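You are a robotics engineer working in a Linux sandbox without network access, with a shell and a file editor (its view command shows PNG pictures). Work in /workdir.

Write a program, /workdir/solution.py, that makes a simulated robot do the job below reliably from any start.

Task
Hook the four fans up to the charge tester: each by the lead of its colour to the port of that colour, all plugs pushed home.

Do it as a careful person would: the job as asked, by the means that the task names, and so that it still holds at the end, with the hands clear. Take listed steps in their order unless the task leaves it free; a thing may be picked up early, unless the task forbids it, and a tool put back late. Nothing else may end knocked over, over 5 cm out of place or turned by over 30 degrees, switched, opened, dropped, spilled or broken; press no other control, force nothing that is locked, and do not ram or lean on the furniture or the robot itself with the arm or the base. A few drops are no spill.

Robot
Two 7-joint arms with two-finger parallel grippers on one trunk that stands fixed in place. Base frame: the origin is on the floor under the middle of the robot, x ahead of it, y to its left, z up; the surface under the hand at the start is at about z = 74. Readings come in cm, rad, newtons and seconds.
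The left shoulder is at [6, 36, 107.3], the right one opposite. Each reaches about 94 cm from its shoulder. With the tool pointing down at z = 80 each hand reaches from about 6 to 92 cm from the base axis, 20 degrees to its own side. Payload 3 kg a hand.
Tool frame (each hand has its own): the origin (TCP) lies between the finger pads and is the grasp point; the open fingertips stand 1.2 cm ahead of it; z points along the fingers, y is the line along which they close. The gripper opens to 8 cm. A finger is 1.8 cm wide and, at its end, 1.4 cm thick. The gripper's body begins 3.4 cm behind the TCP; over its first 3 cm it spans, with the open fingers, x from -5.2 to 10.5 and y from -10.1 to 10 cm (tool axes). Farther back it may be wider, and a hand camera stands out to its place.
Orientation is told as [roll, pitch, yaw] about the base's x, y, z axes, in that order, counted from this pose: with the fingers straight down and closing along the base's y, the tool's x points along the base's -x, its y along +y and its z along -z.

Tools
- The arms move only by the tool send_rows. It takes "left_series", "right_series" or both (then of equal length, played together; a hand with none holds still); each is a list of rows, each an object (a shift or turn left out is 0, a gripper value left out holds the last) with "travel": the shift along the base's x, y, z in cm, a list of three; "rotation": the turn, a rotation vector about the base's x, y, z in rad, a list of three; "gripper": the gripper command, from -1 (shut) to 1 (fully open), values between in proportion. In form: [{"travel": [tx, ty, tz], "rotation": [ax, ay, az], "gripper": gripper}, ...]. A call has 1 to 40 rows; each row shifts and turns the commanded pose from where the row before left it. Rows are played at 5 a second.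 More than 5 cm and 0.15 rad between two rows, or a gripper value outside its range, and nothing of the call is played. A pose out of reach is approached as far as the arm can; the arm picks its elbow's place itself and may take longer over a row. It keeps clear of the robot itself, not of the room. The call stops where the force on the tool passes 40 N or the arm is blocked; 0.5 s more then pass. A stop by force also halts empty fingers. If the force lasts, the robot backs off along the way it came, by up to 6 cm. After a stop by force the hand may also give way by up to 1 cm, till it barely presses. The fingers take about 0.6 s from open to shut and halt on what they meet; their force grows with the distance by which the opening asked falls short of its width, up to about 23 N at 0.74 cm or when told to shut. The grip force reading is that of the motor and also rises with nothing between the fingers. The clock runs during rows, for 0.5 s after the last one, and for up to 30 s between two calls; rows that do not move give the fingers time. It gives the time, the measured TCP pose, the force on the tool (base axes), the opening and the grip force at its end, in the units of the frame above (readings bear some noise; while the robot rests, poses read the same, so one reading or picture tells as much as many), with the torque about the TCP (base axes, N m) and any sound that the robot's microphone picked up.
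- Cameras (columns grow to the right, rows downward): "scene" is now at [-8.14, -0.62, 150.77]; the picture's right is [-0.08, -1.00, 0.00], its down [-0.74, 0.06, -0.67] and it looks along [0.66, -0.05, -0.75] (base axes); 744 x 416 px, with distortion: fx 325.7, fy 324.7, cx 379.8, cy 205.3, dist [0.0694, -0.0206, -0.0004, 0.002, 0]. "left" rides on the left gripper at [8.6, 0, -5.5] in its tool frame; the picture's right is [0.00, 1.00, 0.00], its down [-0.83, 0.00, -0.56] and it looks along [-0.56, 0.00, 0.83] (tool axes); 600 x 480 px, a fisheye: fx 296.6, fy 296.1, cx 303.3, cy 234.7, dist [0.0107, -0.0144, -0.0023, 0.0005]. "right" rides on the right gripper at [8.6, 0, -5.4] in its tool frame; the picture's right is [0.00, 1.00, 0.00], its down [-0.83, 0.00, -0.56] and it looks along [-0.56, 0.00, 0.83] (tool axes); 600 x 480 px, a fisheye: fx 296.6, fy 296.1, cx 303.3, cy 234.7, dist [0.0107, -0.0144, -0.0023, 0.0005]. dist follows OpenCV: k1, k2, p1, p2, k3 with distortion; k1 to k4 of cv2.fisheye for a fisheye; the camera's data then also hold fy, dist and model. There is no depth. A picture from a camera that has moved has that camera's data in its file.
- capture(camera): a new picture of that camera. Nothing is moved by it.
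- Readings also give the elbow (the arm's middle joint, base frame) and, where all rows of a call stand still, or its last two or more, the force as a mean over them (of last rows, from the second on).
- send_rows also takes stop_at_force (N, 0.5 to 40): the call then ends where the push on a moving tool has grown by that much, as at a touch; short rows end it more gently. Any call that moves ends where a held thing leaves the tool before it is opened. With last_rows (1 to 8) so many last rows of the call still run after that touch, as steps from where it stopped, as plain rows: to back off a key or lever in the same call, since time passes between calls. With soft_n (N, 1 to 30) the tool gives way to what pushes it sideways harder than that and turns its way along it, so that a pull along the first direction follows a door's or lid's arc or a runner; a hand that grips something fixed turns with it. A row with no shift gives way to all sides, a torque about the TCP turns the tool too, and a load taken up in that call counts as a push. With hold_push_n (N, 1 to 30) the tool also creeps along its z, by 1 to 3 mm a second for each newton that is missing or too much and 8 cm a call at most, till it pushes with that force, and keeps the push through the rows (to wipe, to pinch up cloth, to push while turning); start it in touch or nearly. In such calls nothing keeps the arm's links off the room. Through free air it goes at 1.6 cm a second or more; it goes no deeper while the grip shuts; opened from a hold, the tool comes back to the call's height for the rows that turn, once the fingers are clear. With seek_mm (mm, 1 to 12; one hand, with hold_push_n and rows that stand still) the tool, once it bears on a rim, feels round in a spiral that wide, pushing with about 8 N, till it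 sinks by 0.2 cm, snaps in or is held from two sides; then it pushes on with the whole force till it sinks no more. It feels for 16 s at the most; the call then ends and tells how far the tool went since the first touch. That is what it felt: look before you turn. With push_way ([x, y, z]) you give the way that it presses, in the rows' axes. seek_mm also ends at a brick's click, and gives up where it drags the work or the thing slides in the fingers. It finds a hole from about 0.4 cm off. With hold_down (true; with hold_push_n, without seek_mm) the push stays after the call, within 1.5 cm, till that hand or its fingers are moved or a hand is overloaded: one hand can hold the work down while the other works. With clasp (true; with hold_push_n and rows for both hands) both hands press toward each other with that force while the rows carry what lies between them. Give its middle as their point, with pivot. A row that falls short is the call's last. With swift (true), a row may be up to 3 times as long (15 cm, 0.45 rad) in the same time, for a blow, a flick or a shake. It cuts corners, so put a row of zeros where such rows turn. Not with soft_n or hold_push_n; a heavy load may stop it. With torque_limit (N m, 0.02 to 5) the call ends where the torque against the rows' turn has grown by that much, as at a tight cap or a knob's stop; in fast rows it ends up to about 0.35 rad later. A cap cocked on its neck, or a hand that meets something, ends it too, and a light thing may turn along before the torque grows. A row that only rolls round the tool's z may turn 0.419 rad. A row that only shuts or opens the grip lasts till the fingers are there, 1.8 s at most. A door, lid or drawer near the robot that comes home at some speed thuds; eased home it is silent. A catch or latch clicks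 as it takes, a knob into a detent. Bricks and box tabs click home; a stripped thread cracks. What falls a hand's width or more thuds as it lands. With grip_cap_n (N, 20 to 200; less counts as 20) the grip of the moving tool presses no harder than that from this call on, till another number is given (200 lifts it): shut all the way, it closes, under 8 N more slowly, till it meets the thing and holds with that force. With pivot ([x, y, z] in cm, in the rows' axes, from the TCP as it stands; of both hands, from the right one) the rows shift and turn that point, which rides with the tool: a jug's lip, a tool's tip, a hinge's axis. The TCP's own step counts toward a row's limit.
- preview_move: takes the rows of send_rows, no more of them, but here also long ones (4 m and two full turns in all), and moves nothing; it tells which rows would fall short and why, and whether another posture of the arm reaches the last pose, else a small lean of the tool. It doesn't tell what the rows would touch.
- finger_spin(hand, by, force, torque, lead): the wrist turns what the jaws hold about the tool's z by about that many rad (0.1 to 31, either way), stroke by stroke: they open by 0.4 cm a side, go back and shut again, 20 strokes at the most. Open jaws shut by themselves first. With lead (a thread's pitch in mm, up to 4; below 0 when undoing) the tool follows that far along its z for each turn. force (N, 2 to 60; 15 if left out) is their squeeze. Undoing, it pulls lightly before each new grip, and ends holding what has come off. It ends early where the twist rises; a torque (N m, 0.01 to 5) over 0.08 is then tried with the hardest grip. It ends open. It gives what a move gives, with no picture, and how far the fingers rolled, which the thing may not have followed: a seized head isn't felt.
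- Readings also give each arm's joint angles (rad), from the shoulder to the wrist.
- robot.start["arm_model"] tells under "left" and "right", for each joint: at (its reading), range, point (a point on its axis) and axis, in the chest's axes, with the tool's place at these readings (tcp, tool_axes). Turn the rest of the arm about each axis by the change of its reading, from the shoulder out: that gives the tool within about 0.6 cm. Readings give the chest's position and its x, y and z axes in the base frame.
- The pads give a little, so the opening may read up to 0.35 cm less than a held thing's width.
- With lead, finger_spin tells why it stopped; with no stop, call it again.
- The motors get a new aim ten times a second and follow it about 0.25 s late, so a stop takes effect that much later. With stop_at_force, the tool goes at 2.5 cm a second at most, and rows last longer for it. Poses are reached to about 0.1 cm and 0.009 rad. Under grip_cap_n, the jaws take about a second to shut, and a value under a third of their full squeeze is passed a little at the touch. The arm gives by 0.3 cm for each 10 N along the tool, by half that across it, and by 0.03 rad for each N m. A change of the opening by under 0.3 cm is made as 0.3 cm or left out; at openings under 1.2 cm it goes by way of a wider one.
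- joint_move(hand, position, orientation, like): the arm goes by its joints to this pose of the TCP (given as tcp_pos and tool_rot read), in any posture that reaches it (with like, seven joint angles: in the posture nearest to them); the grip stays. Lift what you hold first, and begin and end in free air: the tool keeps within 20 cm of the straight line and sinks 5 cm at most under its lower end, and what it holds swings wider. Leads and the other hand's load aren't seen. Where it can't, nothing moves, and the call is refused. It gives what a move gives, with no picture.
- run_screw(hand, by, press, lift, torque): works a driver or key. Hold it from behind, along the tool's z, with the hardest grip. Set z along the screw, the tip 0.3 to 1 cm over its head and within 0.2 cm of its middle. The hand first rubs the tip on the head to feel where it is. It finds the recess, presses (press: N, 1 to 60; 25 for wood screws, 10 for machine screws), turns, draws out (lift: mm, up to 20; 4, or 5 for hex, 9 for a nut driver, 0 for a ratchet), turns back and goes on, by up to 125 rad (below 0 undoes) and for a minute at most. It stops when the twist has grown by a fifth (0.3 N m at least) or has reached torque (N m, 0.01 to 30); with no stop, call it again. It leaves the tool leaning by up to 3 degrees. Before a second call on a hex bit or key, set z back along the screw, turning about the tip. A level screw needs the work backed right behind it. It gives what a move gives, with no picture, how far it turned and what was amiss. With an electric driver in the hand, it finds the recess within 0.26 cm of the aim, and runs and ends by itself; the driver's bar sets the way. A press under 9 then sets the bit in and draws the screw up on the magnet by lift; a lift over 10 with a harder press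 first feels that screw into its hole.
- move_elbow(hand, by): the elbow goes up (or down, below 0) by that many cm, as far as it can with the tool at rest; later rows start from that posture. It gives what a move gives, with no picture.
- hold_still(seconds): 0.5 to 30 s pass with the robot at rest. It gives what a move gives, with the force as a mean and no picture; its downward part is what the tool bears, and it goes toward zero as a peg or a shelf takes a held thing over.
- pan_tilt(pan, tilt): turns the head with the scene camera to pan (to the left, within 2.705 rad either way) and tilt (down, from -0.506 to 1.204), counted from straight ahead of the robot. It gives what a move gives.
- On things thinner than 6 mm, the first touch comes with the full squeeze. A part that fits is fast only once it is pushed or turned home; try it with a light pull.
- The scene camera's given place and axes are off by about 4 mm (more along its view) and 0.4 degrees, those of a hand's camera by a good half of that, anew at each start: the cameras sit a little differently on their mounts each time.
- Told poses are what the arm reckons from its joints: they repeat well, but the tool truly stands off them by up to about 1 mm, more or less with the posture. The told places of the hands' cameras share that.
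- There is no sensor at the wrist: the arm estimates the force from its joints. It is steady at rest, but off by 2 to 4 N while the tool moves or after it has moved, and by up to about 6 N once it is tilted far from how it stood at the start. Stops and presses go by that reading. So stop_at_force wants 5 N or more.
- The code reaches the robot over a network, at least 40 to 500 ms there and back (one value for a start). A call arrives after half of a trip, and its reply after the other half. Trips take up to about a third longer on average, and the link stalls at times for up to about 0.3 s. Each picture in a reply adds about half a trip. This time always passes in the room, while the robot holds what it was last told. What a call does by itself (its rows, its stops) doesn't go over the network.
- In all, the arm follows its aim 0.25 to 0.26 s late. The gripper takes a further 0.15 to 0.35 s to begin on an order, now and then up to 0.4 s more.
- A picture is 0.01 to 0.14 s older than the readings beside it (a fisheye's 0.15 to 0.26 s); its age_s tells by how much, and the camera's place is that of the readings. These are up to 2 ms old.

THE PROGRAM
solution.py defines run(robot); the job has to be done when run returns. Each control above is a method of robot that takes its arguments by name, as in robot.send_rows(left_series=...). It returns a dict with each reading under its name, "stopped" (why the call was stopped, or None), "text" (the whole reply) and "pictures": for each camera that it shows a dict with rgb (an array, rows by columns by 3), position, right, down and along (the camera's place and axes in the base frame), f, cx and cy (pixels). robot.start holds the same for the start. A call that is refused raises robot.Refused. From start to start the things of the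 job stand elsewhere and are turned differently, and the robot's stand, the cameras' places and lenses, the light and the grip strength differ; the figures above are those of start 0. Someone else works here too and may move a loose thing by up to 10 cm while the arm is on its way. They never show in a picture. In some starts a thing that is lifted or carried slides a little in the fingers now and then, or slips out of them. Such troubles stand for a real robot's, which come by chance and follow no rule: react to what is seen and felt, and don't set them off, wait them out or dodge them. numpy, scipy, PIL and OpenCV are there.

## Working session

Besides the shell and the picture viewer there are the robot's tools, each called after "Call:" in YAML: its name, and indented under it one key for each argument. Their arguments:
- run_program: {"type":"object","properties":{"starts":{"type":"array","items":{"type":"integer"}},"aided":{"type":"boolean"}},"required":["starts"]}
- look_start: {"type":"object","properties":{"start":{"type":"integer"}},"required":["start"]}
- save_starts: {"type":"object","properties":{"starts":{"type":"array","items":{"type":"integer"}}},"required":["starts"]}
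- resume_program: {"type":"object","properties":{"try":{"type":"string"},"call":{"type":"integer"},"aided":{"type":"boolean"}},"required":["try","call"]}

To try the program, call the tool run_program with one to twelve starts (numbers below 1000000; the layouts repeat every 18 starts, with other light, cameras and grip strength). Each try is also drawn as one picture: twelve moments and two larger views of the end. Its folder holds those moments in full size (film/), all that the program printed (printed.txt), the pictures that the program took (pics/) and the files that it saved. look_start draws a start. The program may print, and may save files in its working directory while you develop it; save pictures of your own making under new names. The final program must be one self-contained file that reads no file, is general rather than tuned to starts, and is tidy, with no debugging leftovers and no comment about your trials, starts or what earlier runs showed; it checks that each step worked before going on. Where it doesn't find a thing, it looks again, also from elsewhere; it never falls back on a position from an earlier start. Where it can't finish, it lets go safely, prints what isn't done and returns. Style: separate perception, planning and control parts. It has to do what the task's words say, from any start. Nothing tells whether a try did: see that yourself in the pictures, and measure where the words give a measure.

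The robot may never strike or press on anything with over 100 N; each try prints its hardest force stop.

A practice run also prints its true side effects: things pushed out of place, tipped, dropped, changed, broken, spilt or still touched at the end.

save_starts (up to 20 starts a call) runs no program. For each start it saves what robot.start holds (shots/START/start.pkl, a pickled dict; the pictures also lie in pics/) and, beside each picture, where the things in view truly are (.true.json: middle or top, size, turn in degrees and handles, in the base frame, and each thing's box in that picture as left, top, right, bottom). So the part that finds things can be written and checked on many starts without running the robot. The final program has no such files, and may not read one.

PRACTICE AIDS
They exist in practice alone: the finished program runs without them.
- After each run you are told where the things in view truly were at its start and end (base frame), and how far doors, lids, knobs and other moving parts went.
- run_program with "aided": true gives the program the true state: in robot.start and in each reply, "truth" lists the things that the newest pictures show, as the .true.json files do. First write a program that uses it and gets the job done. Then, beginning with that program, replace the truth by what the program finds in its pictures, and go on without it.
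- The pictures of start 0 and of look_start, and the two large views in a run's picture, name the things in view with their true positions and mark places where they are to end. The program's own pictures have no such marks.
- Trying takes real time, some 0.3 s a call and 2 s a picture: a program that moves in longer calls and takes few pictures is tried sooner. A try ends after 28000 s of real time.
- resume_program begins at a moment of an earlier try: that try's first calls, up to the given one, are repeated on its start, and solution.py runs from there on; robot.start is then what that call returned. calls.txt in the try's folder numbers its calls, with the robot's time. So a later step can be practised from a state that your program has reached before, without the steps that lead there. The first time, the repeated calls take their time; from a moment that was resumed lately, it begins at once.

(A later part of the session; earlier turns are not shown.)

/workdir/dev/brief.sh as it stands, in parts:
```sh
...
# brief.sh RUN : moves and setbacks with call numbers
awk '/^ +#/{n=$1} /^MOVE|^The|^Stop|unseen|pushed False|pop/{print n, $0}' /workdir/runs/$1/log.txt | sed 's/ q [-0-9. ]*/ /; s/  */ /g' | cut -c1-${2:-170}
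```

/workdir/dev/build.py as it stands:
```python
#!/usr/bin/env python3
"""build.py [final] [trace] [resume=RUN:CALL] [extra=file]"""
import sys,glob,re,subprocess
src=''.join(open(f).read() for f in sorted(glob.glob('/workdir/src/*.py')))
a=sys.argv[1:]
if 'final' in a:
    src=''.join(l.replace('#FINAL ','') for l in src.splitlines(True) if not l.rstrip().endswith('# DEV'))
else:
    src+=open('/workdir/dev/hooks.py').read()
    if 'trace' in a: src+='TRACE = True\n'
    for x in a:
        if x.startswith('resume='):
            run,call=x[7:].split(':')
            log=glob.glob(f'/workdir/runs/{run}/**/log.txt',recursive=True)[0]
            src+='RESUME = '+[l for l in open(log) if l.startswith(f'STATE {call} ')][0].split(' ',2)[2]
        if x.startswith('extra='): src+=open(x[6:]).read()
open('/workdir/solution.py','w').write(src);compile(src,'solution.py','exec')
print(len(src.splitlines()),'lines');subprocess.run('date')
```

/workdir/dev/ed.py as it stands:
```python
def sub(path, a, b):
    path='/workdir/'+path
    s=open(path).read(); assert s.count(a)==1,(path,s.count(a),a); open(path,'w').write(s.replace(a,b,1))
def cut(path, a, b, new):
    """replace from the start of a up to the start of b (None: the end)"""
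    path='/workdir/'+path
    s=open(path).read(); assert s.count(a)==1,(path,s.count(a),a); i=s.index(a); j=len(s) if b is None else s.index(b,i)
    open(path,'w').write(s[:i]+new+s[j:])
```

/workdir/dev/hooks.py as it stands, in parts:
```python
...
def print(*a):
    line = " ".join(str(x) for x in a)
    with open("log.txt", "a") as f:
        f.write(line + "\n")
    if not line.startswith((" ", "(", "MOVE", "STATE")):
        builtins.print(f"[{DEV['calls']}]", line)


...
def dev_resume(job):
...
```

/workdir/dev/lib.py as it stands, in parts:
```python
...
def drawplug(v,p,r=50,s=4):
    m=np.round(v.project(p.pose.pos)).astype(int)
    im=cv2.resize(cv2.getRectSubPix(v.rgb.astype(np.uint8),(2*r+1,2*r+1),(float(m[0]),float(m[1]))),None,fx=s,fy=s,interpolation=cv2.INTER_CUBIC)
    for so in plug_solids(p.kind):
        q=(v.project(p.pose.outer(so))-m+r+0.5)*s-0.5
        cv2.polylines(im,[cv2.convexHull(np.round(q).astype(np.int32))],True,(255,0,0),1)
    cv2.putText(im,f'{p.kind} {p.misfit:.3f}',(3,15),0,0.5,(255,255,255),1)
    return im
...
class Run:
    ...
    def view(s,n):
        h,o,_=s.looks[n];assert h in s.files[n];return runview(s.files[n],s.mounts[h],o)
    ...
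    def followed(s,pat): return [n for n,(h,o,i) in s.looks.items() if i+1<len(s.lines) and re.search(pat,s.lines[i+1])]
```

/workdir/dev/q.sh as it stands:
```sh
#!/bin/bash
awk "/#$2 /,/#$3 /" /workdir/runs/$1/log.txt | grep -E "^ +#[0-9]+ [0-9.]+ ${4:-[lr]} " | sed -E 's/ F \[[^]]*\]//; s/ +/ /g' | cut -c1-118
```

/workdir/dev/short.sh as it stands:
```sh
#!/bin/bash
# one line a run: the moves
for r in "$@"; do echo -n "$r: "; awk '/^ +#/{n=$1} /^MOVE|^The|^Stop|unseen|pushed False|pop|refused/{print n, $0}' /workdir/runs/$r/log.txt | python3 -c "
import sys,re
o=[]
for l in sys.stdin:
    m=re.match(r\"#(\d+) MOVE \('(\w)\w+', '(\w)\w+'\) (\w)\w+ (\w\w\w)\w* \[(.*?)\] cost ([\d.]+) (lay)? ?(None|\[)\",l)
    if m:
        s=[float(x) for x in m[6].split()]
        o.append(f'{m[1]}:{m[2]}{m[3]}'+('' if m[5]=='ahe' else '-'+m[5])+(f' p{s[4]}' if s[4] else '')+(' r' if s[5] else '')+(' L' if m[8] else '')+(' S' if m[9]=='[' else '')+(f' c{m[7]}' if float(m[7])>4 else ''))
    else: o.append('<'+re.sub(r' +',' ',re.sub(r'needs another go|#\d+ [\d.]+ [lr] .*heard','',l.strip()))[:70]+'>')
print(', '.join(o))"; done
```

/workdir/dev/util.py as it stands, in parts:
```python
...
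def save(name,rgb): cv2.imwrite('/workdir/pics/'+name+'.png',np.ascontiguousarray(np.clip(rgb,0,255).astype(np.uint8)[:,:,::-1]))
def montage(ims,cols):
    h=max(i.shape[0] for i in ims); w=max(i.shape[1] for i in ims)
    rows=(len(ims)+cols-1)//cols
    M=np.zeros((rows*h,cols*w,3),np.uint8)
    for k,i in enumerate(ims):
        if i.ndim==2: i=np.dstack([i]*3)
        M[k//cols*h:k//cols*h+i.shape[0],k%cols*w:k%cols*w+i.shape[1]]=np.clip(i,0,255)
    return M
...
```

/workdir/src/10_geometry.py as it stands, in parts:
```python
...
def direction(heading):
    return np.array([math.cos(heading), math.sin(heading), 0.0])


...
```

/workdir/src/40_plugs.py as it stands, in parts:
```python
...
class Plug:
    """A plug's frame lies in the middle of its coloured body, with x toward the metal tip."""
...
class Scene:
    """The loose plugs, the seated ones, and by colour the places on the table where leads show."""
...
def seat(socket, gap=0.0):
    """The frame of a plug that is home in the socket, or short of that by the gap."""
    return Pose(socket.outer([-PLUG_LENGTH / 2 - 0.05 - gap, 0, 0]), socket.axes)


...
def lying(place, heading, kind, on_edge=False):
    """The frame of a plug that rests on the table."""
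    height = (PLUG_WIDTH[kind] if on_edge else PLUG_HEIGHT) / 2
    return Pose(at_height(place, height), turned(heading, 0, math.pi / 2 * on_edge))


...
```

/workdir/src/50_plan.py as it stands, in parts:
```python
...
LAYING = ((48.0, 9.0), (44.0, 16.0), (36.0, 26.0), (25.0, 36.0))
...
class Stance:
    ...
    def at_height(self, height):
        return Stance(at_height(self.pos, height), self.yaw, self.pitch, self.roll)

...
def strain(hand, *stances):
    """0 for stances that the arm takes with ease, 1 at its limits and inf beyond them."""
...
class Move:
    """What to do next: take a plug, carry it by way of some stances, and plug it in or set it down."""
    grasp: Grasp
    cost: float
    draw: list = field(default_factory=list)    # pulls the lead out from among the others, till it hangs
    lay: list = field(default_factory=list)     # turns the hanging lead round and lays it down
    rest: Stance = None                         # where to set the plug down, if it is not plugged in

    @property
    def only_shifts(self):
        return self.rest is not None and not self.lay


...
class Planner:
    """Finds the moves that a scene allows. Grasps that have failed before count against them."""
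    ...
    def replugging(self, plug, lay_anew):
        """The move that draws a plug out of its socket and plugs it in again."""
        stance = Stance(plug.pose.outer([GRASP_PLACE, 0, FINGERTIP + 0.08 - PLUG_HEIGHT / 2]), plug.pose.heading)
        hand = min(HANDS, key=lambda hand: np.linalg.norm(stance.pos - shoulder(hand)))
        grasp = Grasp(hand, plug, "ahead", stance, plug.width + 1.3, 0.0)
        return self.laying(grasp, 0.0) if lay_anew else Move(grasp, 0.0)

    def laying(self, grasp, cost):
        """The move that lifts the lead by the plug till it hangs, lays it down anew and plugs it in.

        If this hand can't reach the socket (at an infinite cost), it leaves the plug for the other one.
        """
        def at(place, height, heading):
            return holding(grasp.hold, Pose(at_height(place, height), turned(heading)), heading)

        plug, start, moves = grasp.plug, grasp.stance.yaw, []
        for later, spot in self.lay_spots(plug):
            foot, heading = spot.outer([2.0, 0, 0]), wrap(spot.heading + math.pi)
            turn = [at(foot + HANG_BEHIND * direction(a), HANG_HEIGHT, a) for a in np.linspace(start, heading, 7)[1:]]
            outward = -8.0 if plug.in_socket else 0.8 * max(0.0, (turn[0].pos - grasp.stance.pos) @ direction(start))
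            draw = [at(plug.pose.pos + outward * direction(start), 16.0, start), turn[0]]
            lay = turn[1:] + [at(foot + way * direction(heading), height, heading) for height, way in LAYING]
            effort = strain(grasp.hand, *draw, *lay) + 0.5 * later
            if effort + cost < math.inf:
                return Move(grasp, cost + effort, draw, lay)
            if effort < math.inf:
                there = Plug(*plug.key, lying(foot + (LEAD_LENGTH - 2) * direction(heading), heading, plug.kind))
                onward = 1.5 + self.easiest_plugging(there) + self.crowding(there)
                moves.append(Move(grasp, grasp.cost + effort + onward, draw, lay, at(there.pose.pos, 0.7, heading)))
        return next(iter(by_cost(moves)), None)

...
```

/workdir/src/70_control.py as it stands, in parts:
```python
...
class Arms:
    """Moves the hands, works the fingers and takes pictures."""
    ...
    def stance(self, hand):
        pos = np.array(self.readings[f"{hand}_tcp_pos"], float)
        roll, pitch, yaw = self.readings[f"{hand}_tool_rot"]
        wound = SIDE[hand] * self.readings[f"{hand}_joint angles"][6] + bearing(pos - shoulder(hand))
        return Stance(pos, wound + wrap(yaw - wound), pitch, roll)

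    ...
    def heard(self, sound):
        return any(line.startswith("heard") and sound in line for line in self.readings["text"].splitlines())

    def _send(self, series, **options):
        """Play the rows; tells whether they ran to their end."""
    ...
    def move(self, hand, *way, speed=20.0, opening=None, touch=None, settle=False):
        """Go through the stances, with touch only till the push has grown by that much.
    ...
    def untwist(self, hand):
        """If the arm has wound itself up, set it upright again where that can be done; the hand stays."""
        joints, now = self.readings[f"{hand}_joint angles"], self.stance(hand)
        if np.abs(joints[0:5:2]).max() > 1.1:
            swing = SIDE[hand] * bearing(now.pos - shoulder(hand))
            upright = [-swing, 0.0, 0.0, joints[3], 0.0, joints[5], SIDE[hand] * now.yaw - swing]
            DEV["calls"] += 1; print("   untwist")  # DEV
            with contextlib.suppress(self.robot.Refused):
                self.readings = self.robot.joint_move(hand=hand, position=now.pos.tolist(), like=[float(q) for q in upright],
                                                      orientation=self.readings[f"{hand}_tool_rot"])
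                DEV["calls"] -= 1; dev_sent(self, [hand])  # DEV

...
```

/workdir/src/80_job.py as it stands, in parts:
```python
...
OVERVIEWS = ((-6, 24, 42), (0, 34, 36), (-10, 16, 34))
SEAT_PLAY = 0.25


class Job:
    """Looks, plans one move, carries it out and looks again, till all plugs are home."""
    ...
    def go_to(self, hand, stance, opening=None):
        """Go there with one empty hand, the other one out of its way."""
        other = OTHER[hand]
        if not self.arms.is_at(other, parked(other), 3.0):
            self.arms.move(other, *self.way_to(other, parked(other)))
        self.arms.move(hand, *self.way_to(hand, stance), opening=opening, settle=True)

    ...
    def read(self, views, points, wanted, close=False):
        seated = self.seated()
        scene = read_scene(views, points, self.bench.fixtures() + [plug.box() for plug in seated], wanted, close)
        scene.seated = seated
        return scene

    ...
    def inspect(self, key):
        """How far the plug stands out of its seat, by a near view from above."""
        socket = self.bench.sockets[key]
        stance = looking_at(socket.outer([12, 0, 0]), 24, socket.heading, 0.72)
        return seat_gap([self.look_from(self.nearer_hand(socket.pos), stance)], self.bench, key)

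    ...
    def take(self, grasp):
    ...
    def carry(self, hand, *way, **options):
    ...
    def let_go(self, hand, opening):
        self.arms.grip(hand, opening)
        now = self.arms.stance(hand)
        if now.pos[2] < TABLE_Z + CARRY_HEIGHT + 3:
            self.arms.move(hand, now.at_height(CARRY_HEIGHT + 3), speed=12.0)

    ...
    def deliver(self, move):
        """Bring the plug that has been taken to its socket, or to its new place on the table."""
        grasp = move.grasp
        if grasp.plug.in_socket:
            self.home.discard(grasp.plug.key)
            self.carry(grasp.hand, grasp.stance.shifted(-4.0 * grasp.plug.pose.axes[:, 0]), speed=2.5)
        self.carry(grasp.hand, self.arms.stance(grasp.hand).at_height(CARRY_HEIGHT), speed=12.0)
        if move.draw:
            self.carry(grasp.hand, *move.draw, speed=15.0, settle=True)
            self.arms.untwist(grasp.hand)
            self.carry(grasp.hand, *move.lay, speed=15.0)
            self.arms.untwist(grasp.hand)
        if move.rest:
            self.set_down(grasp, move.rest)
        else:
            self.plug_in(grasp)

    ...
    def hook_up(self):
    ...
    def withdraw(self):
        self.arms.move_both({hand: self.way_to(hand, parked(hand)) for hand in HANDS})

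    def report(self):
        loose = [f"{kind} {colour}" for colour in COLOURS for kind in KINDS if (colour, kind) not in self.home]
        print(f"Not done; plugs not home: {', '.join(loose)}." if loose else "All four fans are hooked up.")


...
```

Call:
run_program:
  starts: [36,37,38,39,41,42,44,45,47,50,51,53]
  aided: true

```text
start 36: the program ran to its end; ended at 649 s after 238 calls; force stops 0; side effects: none; picture: runs/018_start36/film.png
truly, at the start (base frame, cm): pink lead middle [57.3, -20.5, 74.3]; wide pink plug middle [63.2, 4.4, 74.6], turned -14.0 degrees; narrow pink plug middle [51.5, -45.3, 74.5], turned 164.0 degrees; green lead middle [42.8, -19.5, 74.2]; wide green plug middle [39.7, 5.9, 74.5], turned 7.0 degrees; narrow green plug middle [45.8, -44.8, 74.5], turned -173.0 degrees; yellow lead middle [61.2, 3.4, 74.2]; wide yellow plug middle [66.9, -21.5, 74.5], turned -167.0 degrees; narrow yellow plug middle [55.5, 28.2, 74.5], turned 13.0 degrees; blue lead middle [47.8, -13.0, 74.2]; wide blue plug middle [51.1, -38.4, 74.5], turned -175.0 degrees; narrow blue plug middle [44.1, 12.2, 74.5], turned 8.0 degrees
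truly, at the end (base frame, cm): pink lead middle [55.7, 7.2, 75.7]; wide pink plug middle [65.9, -9.6, 77.6], turned -90.0 degrees; narrow pink plug middle [65.8, 24.5, 77.6], turned -90.0 degrees; green lead middle [53.6, 9.3, 75.3]; wide green plug middle [65.9, 0.8, 77.6], turned -90.0 degrees; narrow green plug middle [65.8, 12.5, 77.6], turned -90.0 degrees; yellow lead middle [53.1, -21.2, 75.2]; wide yellow plug middle [65.9, -14.8, 77.6], turned -90.0 degrees; narrow yellow plug middle [65.7, -26.5, 77.6], turned -89.0 degrees; blue lead middle [55.6, -21.3, 75.8]; wide blue plug middle [65.9, -4.4, 77.6], turned -90.0 degrees; narrow blue plug middle [65.8, -38.5, 77.6], turned -90.0 degrees
[238] All four fans are hooked up.

start 37: the program ran to its end; ended at 503 s after 193 calls; force stops 0; side effects: none; picture: runs/018_start37/film.png
truly, at the start (base frame, cm): pink lead middle [46.4, -10.6, 74.2]; wide pink plug middle [47.2, 15.0, 74.5], turned -2.0 degrees; narrow pink plug middle [45.5, -36.0, 74.5], turned 178.0 degrees; green lead middle [33.9, 5.9, 74.2]; wide green plug middle [32.8, 31.5, 74.5], turned 3.0 degrees; narrow green plug middle [35.1, -19.5, 74.5], turned -177.0 degrees; yellow lead middle [56.0, -3.0, 74.2]; wide yellow plug middle [49.5, -27.8, 74.5], turned 166.0 degrees; narrow yellow plug middle [62.3, 21.7, 74.5], turned -15.0 degrees; blue lead middle [40.0, -4.0, 74.2]; wide blue plug middle [42.6, -29.5, 74.5], turned -174.0 degrees; narrow blue plug middle [37.5, 21.4, 74.5], turned 6.0 degrees
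truly, at the end (base frame, cm): pink lead middle [50.8, 12.3, 75.4]; wide pink plug middle [60.9, -4.6, 77.6], turned -90.0 degrees; narrow pink plug middle [60.8, 29.5, 77.6], turned -89.0 degrees; green lead middle [47.8, 11.4, 75.5]; wide green plug middle [60.9, 5.8, 77.7], turned -90.0 degrees; narrow green plug middle [60.8, 17.5, 77.6], turned -90.0 degrees; yellow lead middle [48.7, -17.4, 75.3]; wide yellow plug middle [60.9, -9.8, 77.6], turned -90.0 degrees; narrow yellow plug middle [60.8, -21.5, 77.6], turned -90.0 degrees; blue lead middle [50.6, -16.3, 75.7]; wide blue plug middle [60.9, 0.6, 77.6], turned -90.0 degrees; narrow blue plug middle [60.8, -33.5, 77.6], turned -90.0 degrees
[193] All four fans are hooked up.

start 38: the program ran to its end; ended at 488 s after 194 calls; force stops 0; side effects: none; picture: runs/018_start38/film.png
truly, at the start (base frame, cm): pink lead middle [56.6, -6.4, 74.3]; wide pink plug middle [59.1, 18.6, 74.5], turned 3.0 degrees; narrow pink plug middle [57.4, -30.8, 74.5], turned -157.0 degrees; green lead middle [44.7, -6.4, 74.2]; wide green plug middle [46.2, 19.1, 74.5], turned -4.0 degrees; narrow green plug middle [43.1, -31.9, 74.5], turned 176.0 degrees; yellow lead middle [67.2, -3.7, 74.2]; wide yellow plug middle [66.4, -29.3, 74.5], turned 178.0 degrees; narrow yellow plug middle [68.1, 21.8, 74.5], turned -2.0 degrees; blue lead middle [58.2, -18.1, 74.2]; wide blue plug middle [63.3, -43.1, 74.5], turned -170.0 degrees; narrow blue plug middle [53.7, 6.7, 74.5], turned 5.0 degrees
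truly, at the end (base frame, cm): pink lead middle [60.7, 2.1, 75.8]; wide pink plug middle [70.9, -14.6, 77.6], turned -90.0 degrees; narrow pink plug middle [70.8, 19.5, 77.6], turned -90.0 degrees; green lead middle [58.0, 2.6, 75.3]; wide green plug middle [70.9, -4.2, 77.6], turned -90.0 degrees; narrow green plug middle [70.8, 7.5, 77.6], turned -90.0 degrees; yellow lead middle [58.1, -24.8, 75.5]; wide yellow plug middle [70.9, -19.8, 77.7], turned -91.0 degrees; narrow yellow plug middle [70.8, -31.5, 77.6], turned -90.0 degrees; blue lead middle [60.7, -26.4, 75.4]; wide blue plug middle [70.9, -9.4, 77.6], turned -90.0 degrees; narrow blue plug middle [70.8, -43.5, 77.6], turned -90.0 degrees
[138] The wide pink plug needs another go: the hand was held up on its way.
[194] All four fans are hooked up.

start 39: the program ran to its end; ended at 558 s after 194 calls; force stops 0; side effects: none; picture: runs/018_start39/film.png
truly, at the start (base frame, cm): pink lead middle [46.8, -0.9, 74.2]; wide pink plug middle [41.9, 24.2, 74.5], turned 11.0 degrees; narrow pink plug middle [52.2, -25.6, 74.5], turned -169.0 degrees; green lead middle [33.4, -4.7, 74.2]; wide green plug middle [27.8, 20.2, 74.5], turned 14.0 degrees; narrow green plug middle [35.3, -29.7, 74.5], turned 173.0 degrees; yellow lead middle [50.9, -10.3, 74.3]; wide yellow plug middle [48.3, -35.7, 74.5], turned -176.0 degrees; narrow yellow plug middle [53.2, 14.8, 74.5], turned 0.0 degrees; blue lead middle [42.1, -11.9, 74.2]; wide blue plug middle [40.1, -37.4, 74.5], turned 175.0 degrees; narrow blue plug middle [42.5, 13.5, 74.5], turned 3.0 degrees
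truly, at the end (base frame, cm): pink lead middle [45.8, 7.2, 75.4]; wide pink plug middle [55.9, -9.6, 77.6], turned -91.0 degrees; narrow pink plug middle [55.8, 24.5, 77.6], turned -90.0 degrees; green lead middle [42.8, 6.5, 75.6]; wide green plug middle [55.9, 0.8, 77.6], turned -90.0 degrees; narrow green plug middle [55.7, 12.5, 77.7], turned -91.0 degrees; yellow lead middle [44.3, -23.7, 75.3]; wide yellow plug middle [55.9, -14.8, 77.6], turned -90.0 degrees; narrow yellow plug middle [55.8, -26.5, 77.6], turned -90.0 degrees; blue lead middle [45.6, -21.4, 75.6]; wide blue plug middle [55.9, -4.4, 77.6], turned -89.0 degrees; narrow blue plug middle [55.8, -38.5, 77.6], turned -90.0 degrees
[194] All four fans are hooked up.

start 41: the program ran to its end; ended at 478 s after 193 calls; force stops 0; side effects: none; picture: runs/018_start41/film.png
truly, at the start (base frame, cm): pink lead middle [66.1, -9.1, 74.3]; wide pink plug middle [68.7, 16.2, 74.5], turned -1.0 degrees; narrow pink plug middle [62.7, -34.2, 74.5], turned 173.0 degrees; green lead middle [44.1, -7.7, 74.2]; wide green plug middle [46.3, 17.8, 74.5], turned -5.0 degrees; narrow green plug middle [41.8, -33.0, 74.5], turned 175.0 degrees; yellow lead middle [64.6, 0.8, 74.2]; wide yellow plug middle [69.0, -23.8, 74.5], turned 177.0 degrees; narrow yellow plug middle [61.5, 25.7, 74.5], turned -1.0 degrees; blue lead middle [51.0, 1.0, 74.2]; wide blue plug middle [51.1, -24.6, 74.5], turned -180.0 degrees; narrow blue plug middle [50.9, 26.5, 74.5], turned 0.0 degrees
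truly, at the end (base frame, cm): pink lead middle [60.8, 17.2, 75.3]; wide pink plug middle [70.9, 0.4, 77.6], turned -90.0 degrees; narrow pink plug middle [70.8, 34.4, 77.5], turned -89.0 degrees; green lead middle [58.0, 18.0, 75.5]; wide green plug middle [70.9, 10.8, 77.6], turned -90.0 degrees; narrow green plug middle [70.8, 22.5, 77.6], turned -90.0 degrees; yellow lead middle [58.3, -12.1, 75.3]; wide yellow plug middle [70.9, -4.8, 77.6], turned -90.0 degrees; narrow yellow plug middle [70.8, -16.5, 77.6], turned -90.0 degrees; blue lead middle [60.6, -11.3, 75.8]; wide blue plug middle [70.9, 5.6, 77.6], turned -90.0 degrees; narrow blue plug middle [70.8, -28.5, 77.6], turned -90.0 degrees
[193] All four fans are hooked up.

start 42: the program ran to its end; ended at 503 s after 179 calls; force stops 0; side effects: none; picture: runs/018_start42/film.png
truly, at the start (base frame, cm): pink lead middle [61.9, 0.0, 74.4]; wide pink plug middle [63.5, 25.3, 74.5], turned 2.0 degrees; narrow pink plug middle [57.4, -25.0, 74.5], turned 167.0 degrees; green lead middle [60.9, -18.6, 74.3]; wide green plug middle [59.8, 6.8, 74.5], turned 0.0 degrees; narrow green plug middle [62.4, -44.0, 74.5], turned 179.0 degrees; yellow lead middle [66.4, -6.3, 74.3]; wide yellow plug middle [64.0, -31.8, 74.5], turned 176.0 degrees; narrow yellow plug middle [68.9, 19.0, 74.5], turned -5.0 degrees; blue lead middle [62.6, -9.7, 74.2]; wide blue plug middle [69.1, -34.4, 74.5], turned -169.0 degrees; narrow blue plug middle [56.4, 14.9, 74.5], turned 11.0 degrees
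truly, at the end (base frame, cm): pink lead middle [65.6, 7.4, 75.8]; wide pink plug middle [75.9, -9.6, 77.6], turned -91.0 degrees; narrow pink plug middle [75.8, 24.5, 77.6], turned -91.0 degrees; green lead middle [63.0, 8.1, 75.2]; wide green plug middle [75.9, 0.8, 77.6], turned -90.0 degrees; narrow green plug middle [75.8, 12.5, 77.6], turned -91.0 degrees; yellow lead middle [63.6, -18.7, 75.2]; wide yellow plug middle [75.9, -14.8, 77.6], turned -91.0 degrees; narrow yellow plug middle [75.8, -26.5, 77.6], turned -90.0 degrees; blue lead middle [65.5, -21.3, 75.7]; wide blue plug middle [75.9, -4.5, 77.6], turned -88.0 degrees; narrow blue plug middle [75.7, -38.5, 77.6], turned -92.0 degrees
[179] All four fans are hooked up.

start 44: the program ran to its end; ended at 574 s after 206 calls; force stops 0; side effects: none; picture: runs/018_start44/film.png
truly, at the start (base frame, cm): pink lead middle [58.4, 12.1, 74.2]; wide pink plug middle [56.4, 37.6, 74.5], turned 5.0 degrees; narrow pink plug middle [60.4, -13.3, 74.5], turned -176.0 degrees; green lead middle [46.4, -4.7, 74.3]; wide green plug middle [40.5, 19.6, 74.5], turned 30.0 degrees; narrow green plug middle [45.0, -29.7, 74.5], turned 175.0 degrees; yellow lead middle [54.7, -3.5, 74.2]; wide yellow plug middle [53.3, -29.0, 74.5], turned 177.0 degrees; narrow yellow plug middle [55.9, 22.0, 74.5], turned -3.0 degrees; blue lead middle [43.0, 5.0, 74.2]; wide blue plug middle [38.6, -20.2, 74.5], turned 170.0 degrees; narrow blue plug middle [47.7, 30.1, 74.5], turned -9.0 degrees
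truly, at the end (base frame, cm): pink lead middle [50.7, 17.5, 75.7]; wide pink plug middle [60.9, 0.4, 77.6], turned -90.0 degrees; narrow pink plug middle [60.8, 34.5, 77.6], turned -90.0 degrees; green lead middle [48.3, 14.3, 75.2]; wide green plug middle [60.9, 10.8, 77.6], turned -90.0 degrees; narrow green plug middle [60.8, 22.5, 77.6], turned -90.0 degrees; yellow lead middle [48.3, -11.9, 75.3]; wide yellow plug middle [60.9, -4.8, 77.6], turned -90.0 degrees; narrow yellow plug middle [60.7, -16.6, 77.6], turned -86.0 degrees; blue lead middle [50.6, -11.3, 75.8]; wide blue plug middle [60.9, 5.6, 77.6], turned -90.0 degrees; narrow blue plug middle [60.8, -28.5, 77.6], turned -90.0 degrees
[206] All four fans are hooked up.

start 45: the program ran to its end; ended at 545 s after 208 calls; force stops 0; side effects: none; picture: runs/018_start45/film.png
truly, at the start (base frame, cm): pink lead middle [54.1, -14.6, 74.2]; wide pink plug middle [56.8, 10.2, 74.5], turned 5.0 degrees; narrow pink plug middle [47.5, -39.0, 74.5], turned 170.0 degrees; green lead middle [40.6, -21.3, 74.2]; wide green plug middle [39.0, 4.3, 74.5], turned 3.0 degrees; narrow green plug middle [42.1, -46.7, 74.5], turned -177.0 degrees; yellow lead middle [54.5, -12.8, 74.3]; wide yellow plug middle [55.6, -38.4, 74.5], turned -178.0 degrees; narrow yellow plug middle [51.7, 12.5, 74.5], turned 5.0 degrees; blue lead middle [47.1, -13.4, 74.3]; wide blue plug middle [52.4, -38.1, 74.5], turned -157.0 degrees; narrow blue plug middle [44.1, 11.9, 74.5], turned 9.0 degrees
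truly, at the end (base frame, cm): pink lead middle [50.8, 2.2, 75.5]; wide pink plug middle [60.9, -14.6, 77.6], turned -91.0 degrees; narrow pink plug middle [60.8, 19.5, 77.6], turned -90.0 degrees; green lead middle [47.8, 1.6, 75.5]; wide green plug middle [60.9, -4.2, 77.6], turned -90.0 degrees; narrow green plug middle [60.7, 7.5, 77.7], turned -92.0 degrees; yellow lead middle [48.3, -25.1, 75.2]; wide yellow plug middle [60.9, -19.8, 77.6], turned -90.0 degrees; narrow yellow plug middle [60.8, -31.5, 77.6], turned -90.0 degrees; blue lead middle [50.6, -26.3, 75.7]; wide blue plug middle [60.9, -9.4, 77.6], turned -90.0 degrees; narrow blue plug middle [60.8, -43.5, 77.6], turned -91.0 degrees
[208] All four fans are hooked up.

start 47: the program ran to its end; ended at 631 s after 236 calls; force stops 0; side effects: none; picture: runs/018_start47/film.png
truly, at the start (base frame, cm): pink lead middle [56.2, -2.6, 74.2]; wide pink plug middle [50.2, 22.3, 74.5], turned 14.0 degrees; narrow pink plug middle [62.1, -27.4, 74.5], turned -167.0 degrees; green lead middle [41.3, 10.2, 74.2]; wide green plug middle [38.2, 35.7, 74.5], turned 7.0 degrees; narrow green plug middle [44.4, -15.0, 74.5], turned -173.0 degrees; yellow lead middle [57.8, 10.2, 74.2]; wide yellow plug middle [62.1, -15.0, 74.5], turned -170.0 degrees; narrow yellow plug middle [53.5, 35.3, 74.5], turned 10.0 degrees; blue lead middle [49.3, 9.9, 74.2]; wide blue plug middle [49.2, -15.7, 74.5], turned 180.0 degrees; narrow blue plug middle [49.5, 35.4, 74.5], turned 0.0 degrees
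truly, at the end (base frame, cm): pink lead middle [55.9, 12.0, 75.3]; wide pink plug middle [65.9, -4.6, 77.6], turned -90.0 degrees; narrow pink plug middle [65.8, 29.5, 77.6], turned -90.0 degrees; green lead middle [52.9, 12.2, 75.5]; wide green plug middle [65.8, 5.8, 77.6], turned -90.0 degrees; narrow green plug middle [65.7, 17.6, 77.6], turned -92.0 degrees; yellow lead middle [53.0, -15.0, 75.4]; wide yellow plug middle [65.9, -9.8, 77.6], turned -90.0 degrees; narrow yellow plug middle [65.8, -21.5, 77.6], turned -90.0 degrees; blue lead middle [55.6, -16.6, 75.5]; wide blue plug middle [65.9, 0.6, 77.6], turned -89.0 degrees; narrow blue plug middle [65.8, -33.5, 77.6], turned -90.0 degrees
[236] All four fans are hooked up.

start 50: the program ran to its end; ended at 449 s after 179 calls; force stops 0; side effects: none; picture: runs/018_start50/film.png
truly, at the start (base frame, cm): pink lead middle [54.0, -3.7, 74.2]; wide pink plug middle [59.6, 21.3, 74.5], turned -13.0 degrees; narrow pink plug middle [48.1, -28.5, 74.5], turned 170.0 degrees; green lead middle [42.6, -17.7, 74.2]; wide green plug middle [42.9, 7.9, 74.5], turned -1.0 degrees; narrow green plug middle [42.2, -43.2, 74.5], turned 179.0 degrees; yellow lead middle [63.8, -12.5, 74.2]; wide yellow plug middle [65.1, -38.0, 74.5], turned -177.0 degrees; narrow yellow plug middle [62.5, 13.0, 74.5], turned 3.0 degrees; blue lead middle [52.3, -23.2, 74.3]; wide blue plug middle [56.1, -48.4, 74.5], turned -173.0 degrees; narrow blue plug middle [48.2, 1.7, 74.5], turned 5.0 degrees
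truly, at the end (base frame, cm): pink lead middle [60.8, 2.3, 75.5]; wide pink plug middle [70.9, -14.5, 77.6], turned -92.0 degrees; narrow pink plug middle [70.8, 19.5, 77.6], turned -90.0 degrees; green lead middle [57.9, 1.2, 75.5]; wide green plug middle [70.9, -4.2, 77.6], turned -89.0 degrees; narrow green plug middle [70.8, 7.5, 77.6], turned -90.0 degrees; yellow lead middle [58.4, -27.1, 75.3]; wide yellow plug middle [70.9, -19.8, 77.6], turned -90.0 degrees; narrow yellow plug middle [70.8, -31.5, 77.6], turned -89.0 degrees; blue lead middle [60.6, -26.3, 75.7]; wide blue plug middle [70.9, -9.4, 77.6], turned -89.0 degrees; narrow blue plug middle [70.8, -43.5, 77.6], turned -90.0 degrees
[179] All four fans are hooked up.

start 51: the program ran to its end; ended at 452 s after 177 calls; force stops 0; side effects: none; picture: runs/018_start51/film.png
truly, at the start (base frame, cm): pink lead middle [52.9, 7.4, 74.2]; wide pink plug middle [50.9, 32.9, 74.5], turned 5.0 degrees; narrow pink plug middle [54.9, -18.0, 74.5], turned -175.0 degrees; green lead middle [45.1, 15.9, 74.2]; wide green plug middle [40.2, 41.0, 74.5], turned 11.0 degrees; narrow green plug middle [49.9, -9.1, 74.5], turned -169.0 degrees; yellow lead middle [62.6, 14.7, 74.2]; wide yellow plug middle [60.0, -10.8, 74.5], turned 174.0 degrees; narrow yellow plug middle [65.1, 40.0, 74.5], turned -6.0 degrees; blue lead middle [59.6, -0.2, 74.2]; wide blue plug middle [57.5, -25.7, 74.5], turned 175.0 degrees; narrow blue plug middle [61.7, 25.2, 74.5], turned -5.0 degrees
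truly, at the end (base frame, cm): pink lead middle [55.8, 22.2, 75.4]; wide pink plug middle [65.9, 5.4, 77.6], turned -91.0 degrees; narrow pink plug middle [65.8, 39.5, 77.6], turned -90.0 degrees; green lead middle [52.8, 21.4, 75.5]; wide green plug middle [65.9, 15.8, 77.5], turned -90.0 degrees; narrow green plug middle [65.8, 27.5, 77.6], turned -90.0 degrees; yellow lead middle [53.1, -4.7, 75.5]; wide yellow plug middle [65.8, 0.2, 77.7], turned -90.0 degrees; narrow yellow plug middle [65.8, -11.5, 77.6], turned -90.0 degrees; blue lead middle [55.7, -6.6, 75.6]; wide blue plug middle [65.9, 10.6, 77.6], turned -90.0 degrees; narrow blue plug middle [65.8, -23.5, 77.6], turned -90.0 degrees; scrap tray middle [62.3, -89.0, 75.5], turned -90.0 degrees
[177] All four fans are hooked up.

start 53: the program ran to its end; ended at 521 s after 191 calls; force stops 0; side effects: none; picture: runs/018_start53/film.png
truly, at the start (base frame, cm): pink lead middle [59.1, -7.7, 74.2]; wide pink plug middle [54.7, 17.5, 74.5], turned 10.0 degrees; narrow pink plug middle [63.5, -32.8, 74.5], turned -170.0 degrees; green lead middle [45.9, 6.4, 74.2]; wide green plug middle [46.4, 32.0, 74.5], turned -1.0 degrees; narrow green plug middle [45.4, -19.1, 74.5], turned 179.0 degrees; yellow lead middle [65.7, -4.6, 74.2]; wide yellow plug middle [68.1, -30.1, 74.5], turned -175.0 degrees; narrow yellow plug middle [63.4, 20.8, 74.5], turned 5.0 degrees; blue lead middle [52.1, 10.1, 74.2]; wide blue plug middle [54.4, -15.4, 74.5], turned -175.0 degrees; narrow blue plug middle [49.9, 35.5, 74.5], turned 5.0 degrees
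truly, at the end (base frame, cm): pink lead middle [60.7, 17.2, 75.4]; wide pink plug middle [70.9, 0.4, 77.6], turned -92.0 degrees; narrow pink plug middle [70.8, 34.4, 77.6], turned -88.0 degrees; green lead middle [57.9, 16.4, 75.4]; wide green plug middle [70.9, 10.8, 77.6], turned -90.0 degrees; narrow green plug middle [70.8, 22.5, 77.6], turned -90.0 degrees; yellow lead middle [58.4, -11.4, 75.4]; wide yellow plug middle [70.9, -4.8, 77.6], turned -90.0 degrees; narrow yellow plug middle [70.8, -16.5, 77.6], turned -90.0 degrees; blue lead middle [60.6, -11.3, 75.4]; wide blue plug middle [70.9, 5.6, 77.6], turned -89.0 degrees; narrow blue plug middle [70.7, -28.4, 77.6], turned -93.0 degrees
[191] All four fans are hooked up.
```

```bash
cd /workdir/dev; bash short.sh 018_start{36,37,38,39,41,42,44,45,47,50,51,53} | sed 's/018_start//'; bash q.sh 018_start38 132 139 l; grep "#138 " ../runs/018_start38/log.txt | cut -c100-330; echo; grep -A14 "MOVE ('yellow', 'narrow')" ../runs/018_start44/log.txt | tail -9 | sed 's/ q [-0-9. ]*/ /; s/  */ /g' | cut -c1-260;  grep -h "seat" ../runs/018_start44/log.txt | tail -8 | head -3
```

```text
36: 27:gw S, 42:yw-rev p-0.25 S c5.2, 58:pn S c9.2, 73:pn S c11.2, 88:gw L, 106:gn, 122:pw p-0.45 L c4.7, 141:pn, 157:yw L, 175:yn, 191:bw L, 209:bn
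37: 27:gw S, 42:yw L, 60:yn, 76:pw L, 95:pn, 111:bw L, 129:bn, 145:gw r L, 164:gn
38: 27:bw p-0.25 L, 45:bn, 61:gw L, 79:gn, 95:yw r L, 113:yn, 129:pw p-0.45 L, <#138 The wide pink plug : the hand was held up on its way.>, 148:pw, 164:pn
39: 27:gw S c4.7, 42:yw p-0.25 L, 61:yn p0.15, 77:bw L, 95:bn p0.15, 111:pw L, 130:pn, 146:gw L, 165:gn r
41: 27:yw p-0.25 L, 46:yn, 62:pw p0.15 S, 77:pw L, 95:pn, 111:gw L, 129:gn, 146:bw p-0.25 L, 165:bn
42: 27:yw L, 45:yn, 62:bw p-0.25 L, 80:bn, 96:gw p-0.25 L, 115:gn, 131:pw p-0.25 L, 150:pn
44: 27:bw S c4.5, 42:gw S, 57:gw L, 76:gn, 92:pw r L, 110:pn, 126:yw r L, 144:yn, 160:bw L, 178:bn
45: 27:gw S, 42:bw-cor S c5.3, 58:yw L, 76:yn, 92:bw L, 110:bn, 126:pw r L, 145:pn, 161:gw L, 179:gn r
47: 27:yn S c9.3, 42:yn S c10.6, 57:yw-cor S c7.5, 72:pn r S c11.3, 87:pw L c5.0, 106:pn, 122:gw r L, 140:gn, 156:bw L, 174:bn, 190:yw L, 208:yn
50: 27:yw L, 45:yn, 61:bw L, 79:bn, 95:pw p-0.45 L, 114:pn, 130:gw L, 150:gn
51: 27:pw L, 45:pn, 61:gw L, 79:gn, 95:bw r L, 113:bn, 129:yw r L, 149:yn
53: 27:yw-cor r S c6.2, 42:bw L, 60:bn, 76:yw L, 94:yn, 110:pw L, 128:pn, 144:gw L, 162:gn
 #132 344.1 l [59.21, 17.04, 75.51] [-0.002, -0.447, 1.569] 1.61 25.5 q 1.2 0.9 -0.8 2.0 0.3 0.7 1.9
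 #133 346.0 l [59.17, 17.05, 82.83] [0.0, -0.447, 1.567] 1.61 26.1 q 1.3 0.8 -0.9 2.0 0.3 0.8 1.9
 #134 351.1 l [57.47, 35.0, 126.93] [-0.002, -0.451, 1.049] 1.61 26.6 q 2.2 0.5 -2.3 1.9 -0.0 1.2 1.0
 #136 359.0 l [54.25, -5.53, 99.84] [0.003, -0.447, -1.571] 1.61 25.5 q 2.7 -0.5 -2.0 2.1 -0.2 0.6 -0.9
 #138 362.1 l [58.81, -12.46, 87.72] [0.002, -0.456, -0.366] 1.61 25.8 q 2.9 -1.6 -1.6 1.8 -2.0 1.4 1.2 left hand out 
 #139 366.5 l [58.06, -12.26, 79.68] [-0.002, -0.447, -0.367] 1.61 26.0 q 2.9 -1.7 -1.7 1.7 -2.2 1.3 1.2 left hand out
9 -1.6 -1.6 1.8 -2.0 1.4 1.2 left hand out of reach, approached as far as the arm can: row 11 (row 11: joint 1 at its end (1 is at the shoulder); short by 1.6 cm and 0.14 rad)

 #150 look right 1.22
 hold misfit 0.005 [0.11 0.01 0.03] [ 0. -0.002 -0.003]
 held ('yellow', 'narrow') [ 51.7 -16.4 77.8] -0 rise 0 0.000 true-est [-0.17 0.03 -0.01] dyaw -1 tilt 90 z [77.3, 78.3]
 #151 436.3 r [59.07, -16.52, 78.33] [0.002, -0.022, 0.005] F [0.2, 0.7, -0.9] 1.22 33.5 
 #152 446.6 r [60.48, -16.47, 78.69] [-0.002, 0.049, 0.002] F [-3.3, 1.2, 0.7] 1.2 32.7 the right tool went since the first touch: [0.62, -0.03, 0.29] heard: snap stopped in row 10 (right hand): it sank and bears again, or is held from two sides
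 pushed True [0.12 0.02 0.34]
 #153 447.9 r [60.49, -16.48, 78.7] [-0.002, 0.049, 0.002] F [-1.3, 0.9, 0.3] 2.62 0.1 
 #154 449.9 r [60.52, -16.47, 86.01] [-0.002, 0.049, 0.002] F [-0.1, -0.5, -1.3] 2.62 0.0 
STATE 154 {'frame': ([62.28455043208057, 3.049663409949118, 74.0], 0.0025487962886156373), 'sockets': {('yellow', 'wide'): ([62.29022544070515, -4.7721440909130965, 77.54082744753563], 0.0025487962886156373), ('yellow', 'narrow'): ([62.193837162170794, -16.491
      seat ('blue', 'narrow') 0.007 -0.03 -0.02
      seat ('yellow', 'narrow') 0.01 0.01 -0.14
      seat ('yellow', 'wide') 0.004 0.05 -0.05
```

```bash
cd /workdir/dev; cat > stats.py <<'E'
import glob,re,sys,numpy as np
np.set_printoptions(precision=2,suppress=True,linewidth=200)
P=[];H=[];S=[];F=[];T=[];O=[]
fl=lambda s:[float(x) for x in s.replace(',',' ').split()]
for pat in sys.argv[1:]:
  for f in sorted(glob.glob(f'/workdir/runs/{pat}/log.txt')):
    L=open(f).read().splitlines();last=max(i for i,l in enumerate(L) if l.startswith('STATE'))
    for i,l in enumerate(L):
        if m:=re.search(r'pushed (\w+) \[(.*)\]',l):
            ts=[float(x.split()[1]) for x in L[i-2:i]] if all(re.match(r' +#\d+ [\d.]+ ',x) for x in L[i-2:i]) else [0,0]
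            P.append([m[1]=='True']+fl(m[2])+[ts[1]-ts[0]])
        if m:=re.search(r'hold misfit ([\d.]+) \[(.*)\] \[(.*)\]',l): H.append([float(m[1])]+fl(m[2])+fl(m[3]))
        if m:=re.search(r'seat \(.*\) (.*)',l): (F if i>last else S).append(fl(m[1]))
        if m:=re.search(r'(close|seen).* ([\d.]+) true-est \[(.*?)\] dyaw (\S+)',l): (T if m[1]=='close' else O).append([float(m[2])]+fl(m[3])+[float(m[4])])
for n,a in (('push ok x y z t',P),('hold',H),('seat far',S),('seat near',F),('close',T),('seen',O)):
    if a: a=np.array(a,float);print(n,len(a));print(np.percentile(a,(0,5,50,95,100),axis=0).T[np.ptp(a,axis=0)>0.02] if n=='hold' else np.percentile(a,(0,5,50,95,100),axis=0).T)
E
python3 stats.py '017_*' '018_*'; grep -c "left the tool\|slipped" ../runs/01[578]*/log.txt | grep -v ":0"
```

```text
push ok x y z t 128
[[ 1.    1.    1.    1.    1.  ]
 [-0.19 -0.11  0.08  0.26  0.4 ]
 [-0.11 -0.05  0.01  0.09  0.13]
 [-0.1  -0.02  0.09  0.17  0.34]
 [ 2.6   3.67  4.85 10.9  14.2 ]]
hold 128
[[ 0.    0.01  0.01  0.02  0.05]
 [-0.33 -0.18  0.04  0.27  0.54]
 [-0.07 -0.04  0.01  0.04  0.07]
 [-0.27 -0.18 -0.    0.16  0.54]
 [-0.01 -0.01 -0.    0.    0.01]
 [-0.19 -0.1  -0.01  0.03  0.15]
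 [-0.01 -0.01  0.    0.01  0.02]]
seat far 472
[[ 0.    0.01  0.03  0.04  0.06]
 [-0.16 -0.05  0.12  0.26  0.37]
 [-0.18 -0.13 -0.04  0.07  0.14]]
seat near 128
[[ 0.    0.    0.    0.01  0.02]
 [-0.2  -0.11 -0.01  0.09  0.22]
 [-0.14 -0.07  0.01  0.09  0.14]]
close 161
[[ 0.    0.    0.01  0.01  0.14]
 [-0.43 -0.34 -0.08  0.12  0.21]
 [-0.55 -0.09  0.02  0.13  0.18]
 [-0.05 -0.02 -0.01  0.01  0.58]
 [-1.   -1.    0.    1.   97.  ]]
seen 768
[[ 0.    0.01  0.01  0.02  0.36]
 [-0.39 -0.24 -0.05  0.18 27.4 ]
 [-2.83 -0.19  0.01  0.19  6.07]
 [-0.11  0.   -0.    0.    0.6 ]
 [-9.   -1.    0.    1.   21.  ]]
```

```bash
cd /workdir/dev; grep -E "dyaw (97|21|-9) |true-est \[ ?27" ../runs/01[78]*/log.txt | cut -c9-200; python3 - <<'E'
from ed import *
C='src/70_control.py'
sub(C,'if np.abs(joints[0:5:2]).max() > 1.1:','if abs(joints[0]) > 1.1 or abs(joints[2]) > 0.55:')
J='src/80_job.py'
sub(J,'''        if move.draw:
            self.carry(grasp.hand, *move.draw, speed=15.0, settle=True)
            self.arms.untwist(grasp.hand)
            self.carry(grasp.hand, *move.lay, speed=15.0)
            self.arms.untwist(grasp.hand)
''','''        for way in ([stance] for stance in move.draw) if not move.lay else [*([s] for s in move.draw), move.lay]:
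            self.carry(grasp.hand, *way, speed=15.0, settle=True)
            self.arms.untwist(grasp.hand)
''')
sub(J,'''        for way in ([stance] for stance in move.draw) if not move.lay else [*([s] for s in move.draw), move.lay]:
''','''        for way in move.lay:
''')
P='src/50_plan.py'
sub(P,'''    draw: list = field(default_factory=list)    # pulls the lead out from among the others, till it hangs
    lay: list = field(default_factory=list)     # turns the hanging lead round and lays it down
    rest: Stance = None                         # where''','''    lay: tuple = ()         # lists of stances that draw the lead out, lift it till it hangs and lay it down
    rest: Stance = None     # where''')
cut(P,'            draw = [at(plug.pose.pos + outward','            if effort < math.inf:\n                there','''            lay = ([at(plug.pose.pos + outward * direction(start), 16.0, start)], turn[:1],
                   turn[1:] + [at(foot + way * direction(heading), height, heading) for height, way in LAYING])
            effort = strain(grasp.hand, *itertools.chain(*lay)) + 0.5 * later
            if effort + cost < math.inf:
                return Move(grasp, cost + effort, lay)
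''')
sub(P,'onward, draw, lay, at(','onward, lay, at(')
sub(J,'SEAT_PLAY = 0.25\n','SEAT_PLAY = 0.3     # how far out of its seat a plug that is home may seem to stand\n')
E
cat > e7.py <<'E'


def run(robot):
    job = Job(Arms(robot)); dev_resume(job); arms = job.arms
    for key in (("yellow", "narrow"), ("green", "wide")):
        plug = Plug(*key, seat(job.bench.sockets[key]))
        g = Planner(Scene(), job.bench, job.failures).replugging(plug, False).grasp
        job.go_to(g.hand, g.stance.at_height(10)); job.take(g)
        out = []
        for i in range(25):
            arms._send({g.hand: [{"travel": [-0.08, 0, 0]}, {}, {}]})
            out.append((round(float(g.stance.pos[0] - arms.stance(g.hand).pos[0]), 2), arms.readings[g.hand + "_wrist_force"][0]))
            if arms.heard("pop"):
                break
        job.let_go(g.hand, g.opening)
        builtins.print(key, out, job.inspect(key))
    job.hook_up(); job.withdraw(); job.report()
E
N=$(grep -o "^STATE [0-9]*" ../runs/018_start51/log.txt | tail -1 | cut -d' ' -f2); echo $N; tail -2 ../runs/018_start51/calls.txt | cut -c1-100; python3 build.py resume=018_start51:$N extra=e7.py
```

```text
017_start16/log.txt:   close ('pink', 'wide') [61.3 21.9 74.5] -9 rise 2  0.142 true-est [-0.43 -0.55  0.03] dyaw 97 tilt 90 z [74.0, 75.0]
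018_start45/log.txt:   seen ('pink', 'narrow') [ 54.9 -15.   74.5] -121 rise -0  0.264 true-est [24.34  6.07  0.08] dyaw 21 tilt 90 z [74.0, 75.0]
018_start45/log.txt:   seen ('pink', 'narrow') [ 56.4 -13.2  74.5] -103 rise -1  0.359 true-est [27.4  -2.83  0.27] dyaw -9 tilt 90 z [74.0, 75.0]
159
176 447.9 s capture
177 451.5 s send_rows
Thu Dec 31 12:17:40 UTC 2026
1628 lines
```

Call:
resume_program:
  try: "018_start51"
  call: 159
  aided: true

```text
start 51: the program crashed; ended at 550 s after 81 calls; force stops 0; side effects: none; picture: runs/019_start51/film.png
truly, at the start (base frame, cm): pink lead middle [52.9, 7.4, 74.2]; wide pink plug middle [50.9, 32.9, 74.5], turned 5.0 degrees; narrow pink plug middle [54.9, -18.0, 74.5], turned -175.0 degrees; green lead middle [45.1, 15.9, 74.2]; wide green plug middle [40.2, 41.0, 74.5], turned 11.0 degrees; narrow green plug middle [49.9, -9.1, 74.5], turned -169.0 degrees; yellow lead middle [62.6, 14.7, 74.2]; wide yellow plug middle [60.0, -10.8, 74.5], turned 174.0 degrees; narrow yellow plug middle [65.1, 40.0, 74.5], turned -6.0 degrees; blue lead middle [59.6, -0.2, 74.2]; wide blue plug middle [57.5, -25.7, 74.5], turned 175.0 degrees; narrow blue plug middle [61.7, 25.2, 74.5], turned -5.0 degrees
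truly, at the end (base frame, cm): pink lead middle [55.8, 22.2, 75.3]; wide pink plug middle [65.9, 5.4, 77.6], turned -91.0 degrees; narrow pink plug middle [65.8, 39.5, 77.6], turned -90.0 degrees; green lead middle [52.2, 21.0, 75.1]; wide green plug middle [64.2, 14.6, 74.8], turned -71.0 degrees; narrow green plug middle [65.8, 27.5, 77.6], turned -90.0 degrees; yellow lead middle [53.1, -4.8, 75.5]; wide yellow plug middle [65.8, 0.2, 77.6], turned -91.0 degrees; narrow yellow plug middle [65.8, -11.5, 77.6], turned -90.0 degrees; blue lead middle [55.7, -6.6, 75.6]; wide blue plug middle [65.9, 10.6, 77.6], turned -90.0 degrees; narrow blue plug middle [65.8, -23.5, 77.6], turned -90.0 degrees
('yellow', 'narrow') [(-0.03, -0.8), (-0.03, 2.4), (-0.02, 5.5), (-0.0, 7.7), (0.07, 8.0), (0.13, 9.3), (0.18, 9.3), (0.28, 9.4), (0.63, 1.4)] 0.7022496030392342
('green', 'wide') [(0.03, -0.1), (0.04, 3.6), (0.04, 6.3), (0.04, 8.9), (0.04, 8.9), (0.04, 11.5), (0.05, 15.1), (0.28, 10.4), (0.34, 9.6), (0.34, 11.4), (0.34, 15.5), (0.89, 1.4)] inf
Traceback (most recent call last):
  File "solution.py", line 1628, in run
    job.hook_up(); job.withdraw(); job.report()
    ~~~~~~~~~~~^^
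  File "solution.py", line 1512, in hook_up
    step = self.next_move()
  File "solution.py", line 1502, in next_move
    raise Setback("no loose plug can be taken")
<run_path>.Setback: no loose plug can be taken
```

```bash
cd /workdir/dev; grep -B1 "dyaw 97" ../runs/017_start16/log.txt | head -1; grep -B9 "24.34" ../runs/018_start45/log.txt | grep look; python3 - <<'E'
from lib import *
R=Run('017_start16');n=R.followed('dyaw 97')[0];v=R.view(n)
ims=[drawplug(v,Plug('pink','wide',lying(np.array([61.3,21.9,0]),math.radians(-9),'wide')),80,3)]
R=Run('018_start45');i=[i for i,l in enumerate(R.lines) if '24.34' in l][0];n=max(n for n,(h,o,j) in R.looks.items() if j<i);v=R.view(n)
ims.append(drawplug(v,Plug('pink','narrow',lying(np.array([54.9,-15,0]),math.radians(-121),'narrow')),80,3))
ims.append(drawplug(v,Plug('pink','narrow',lying(np.array([47.5,-39,0]),math.radians(-100),'narrow')),80,3))
save('a',montage(ims,3))
E
```

```text
     #42 look left 6.4
     #54 look left 7.99
     #55 look right 7.99
```

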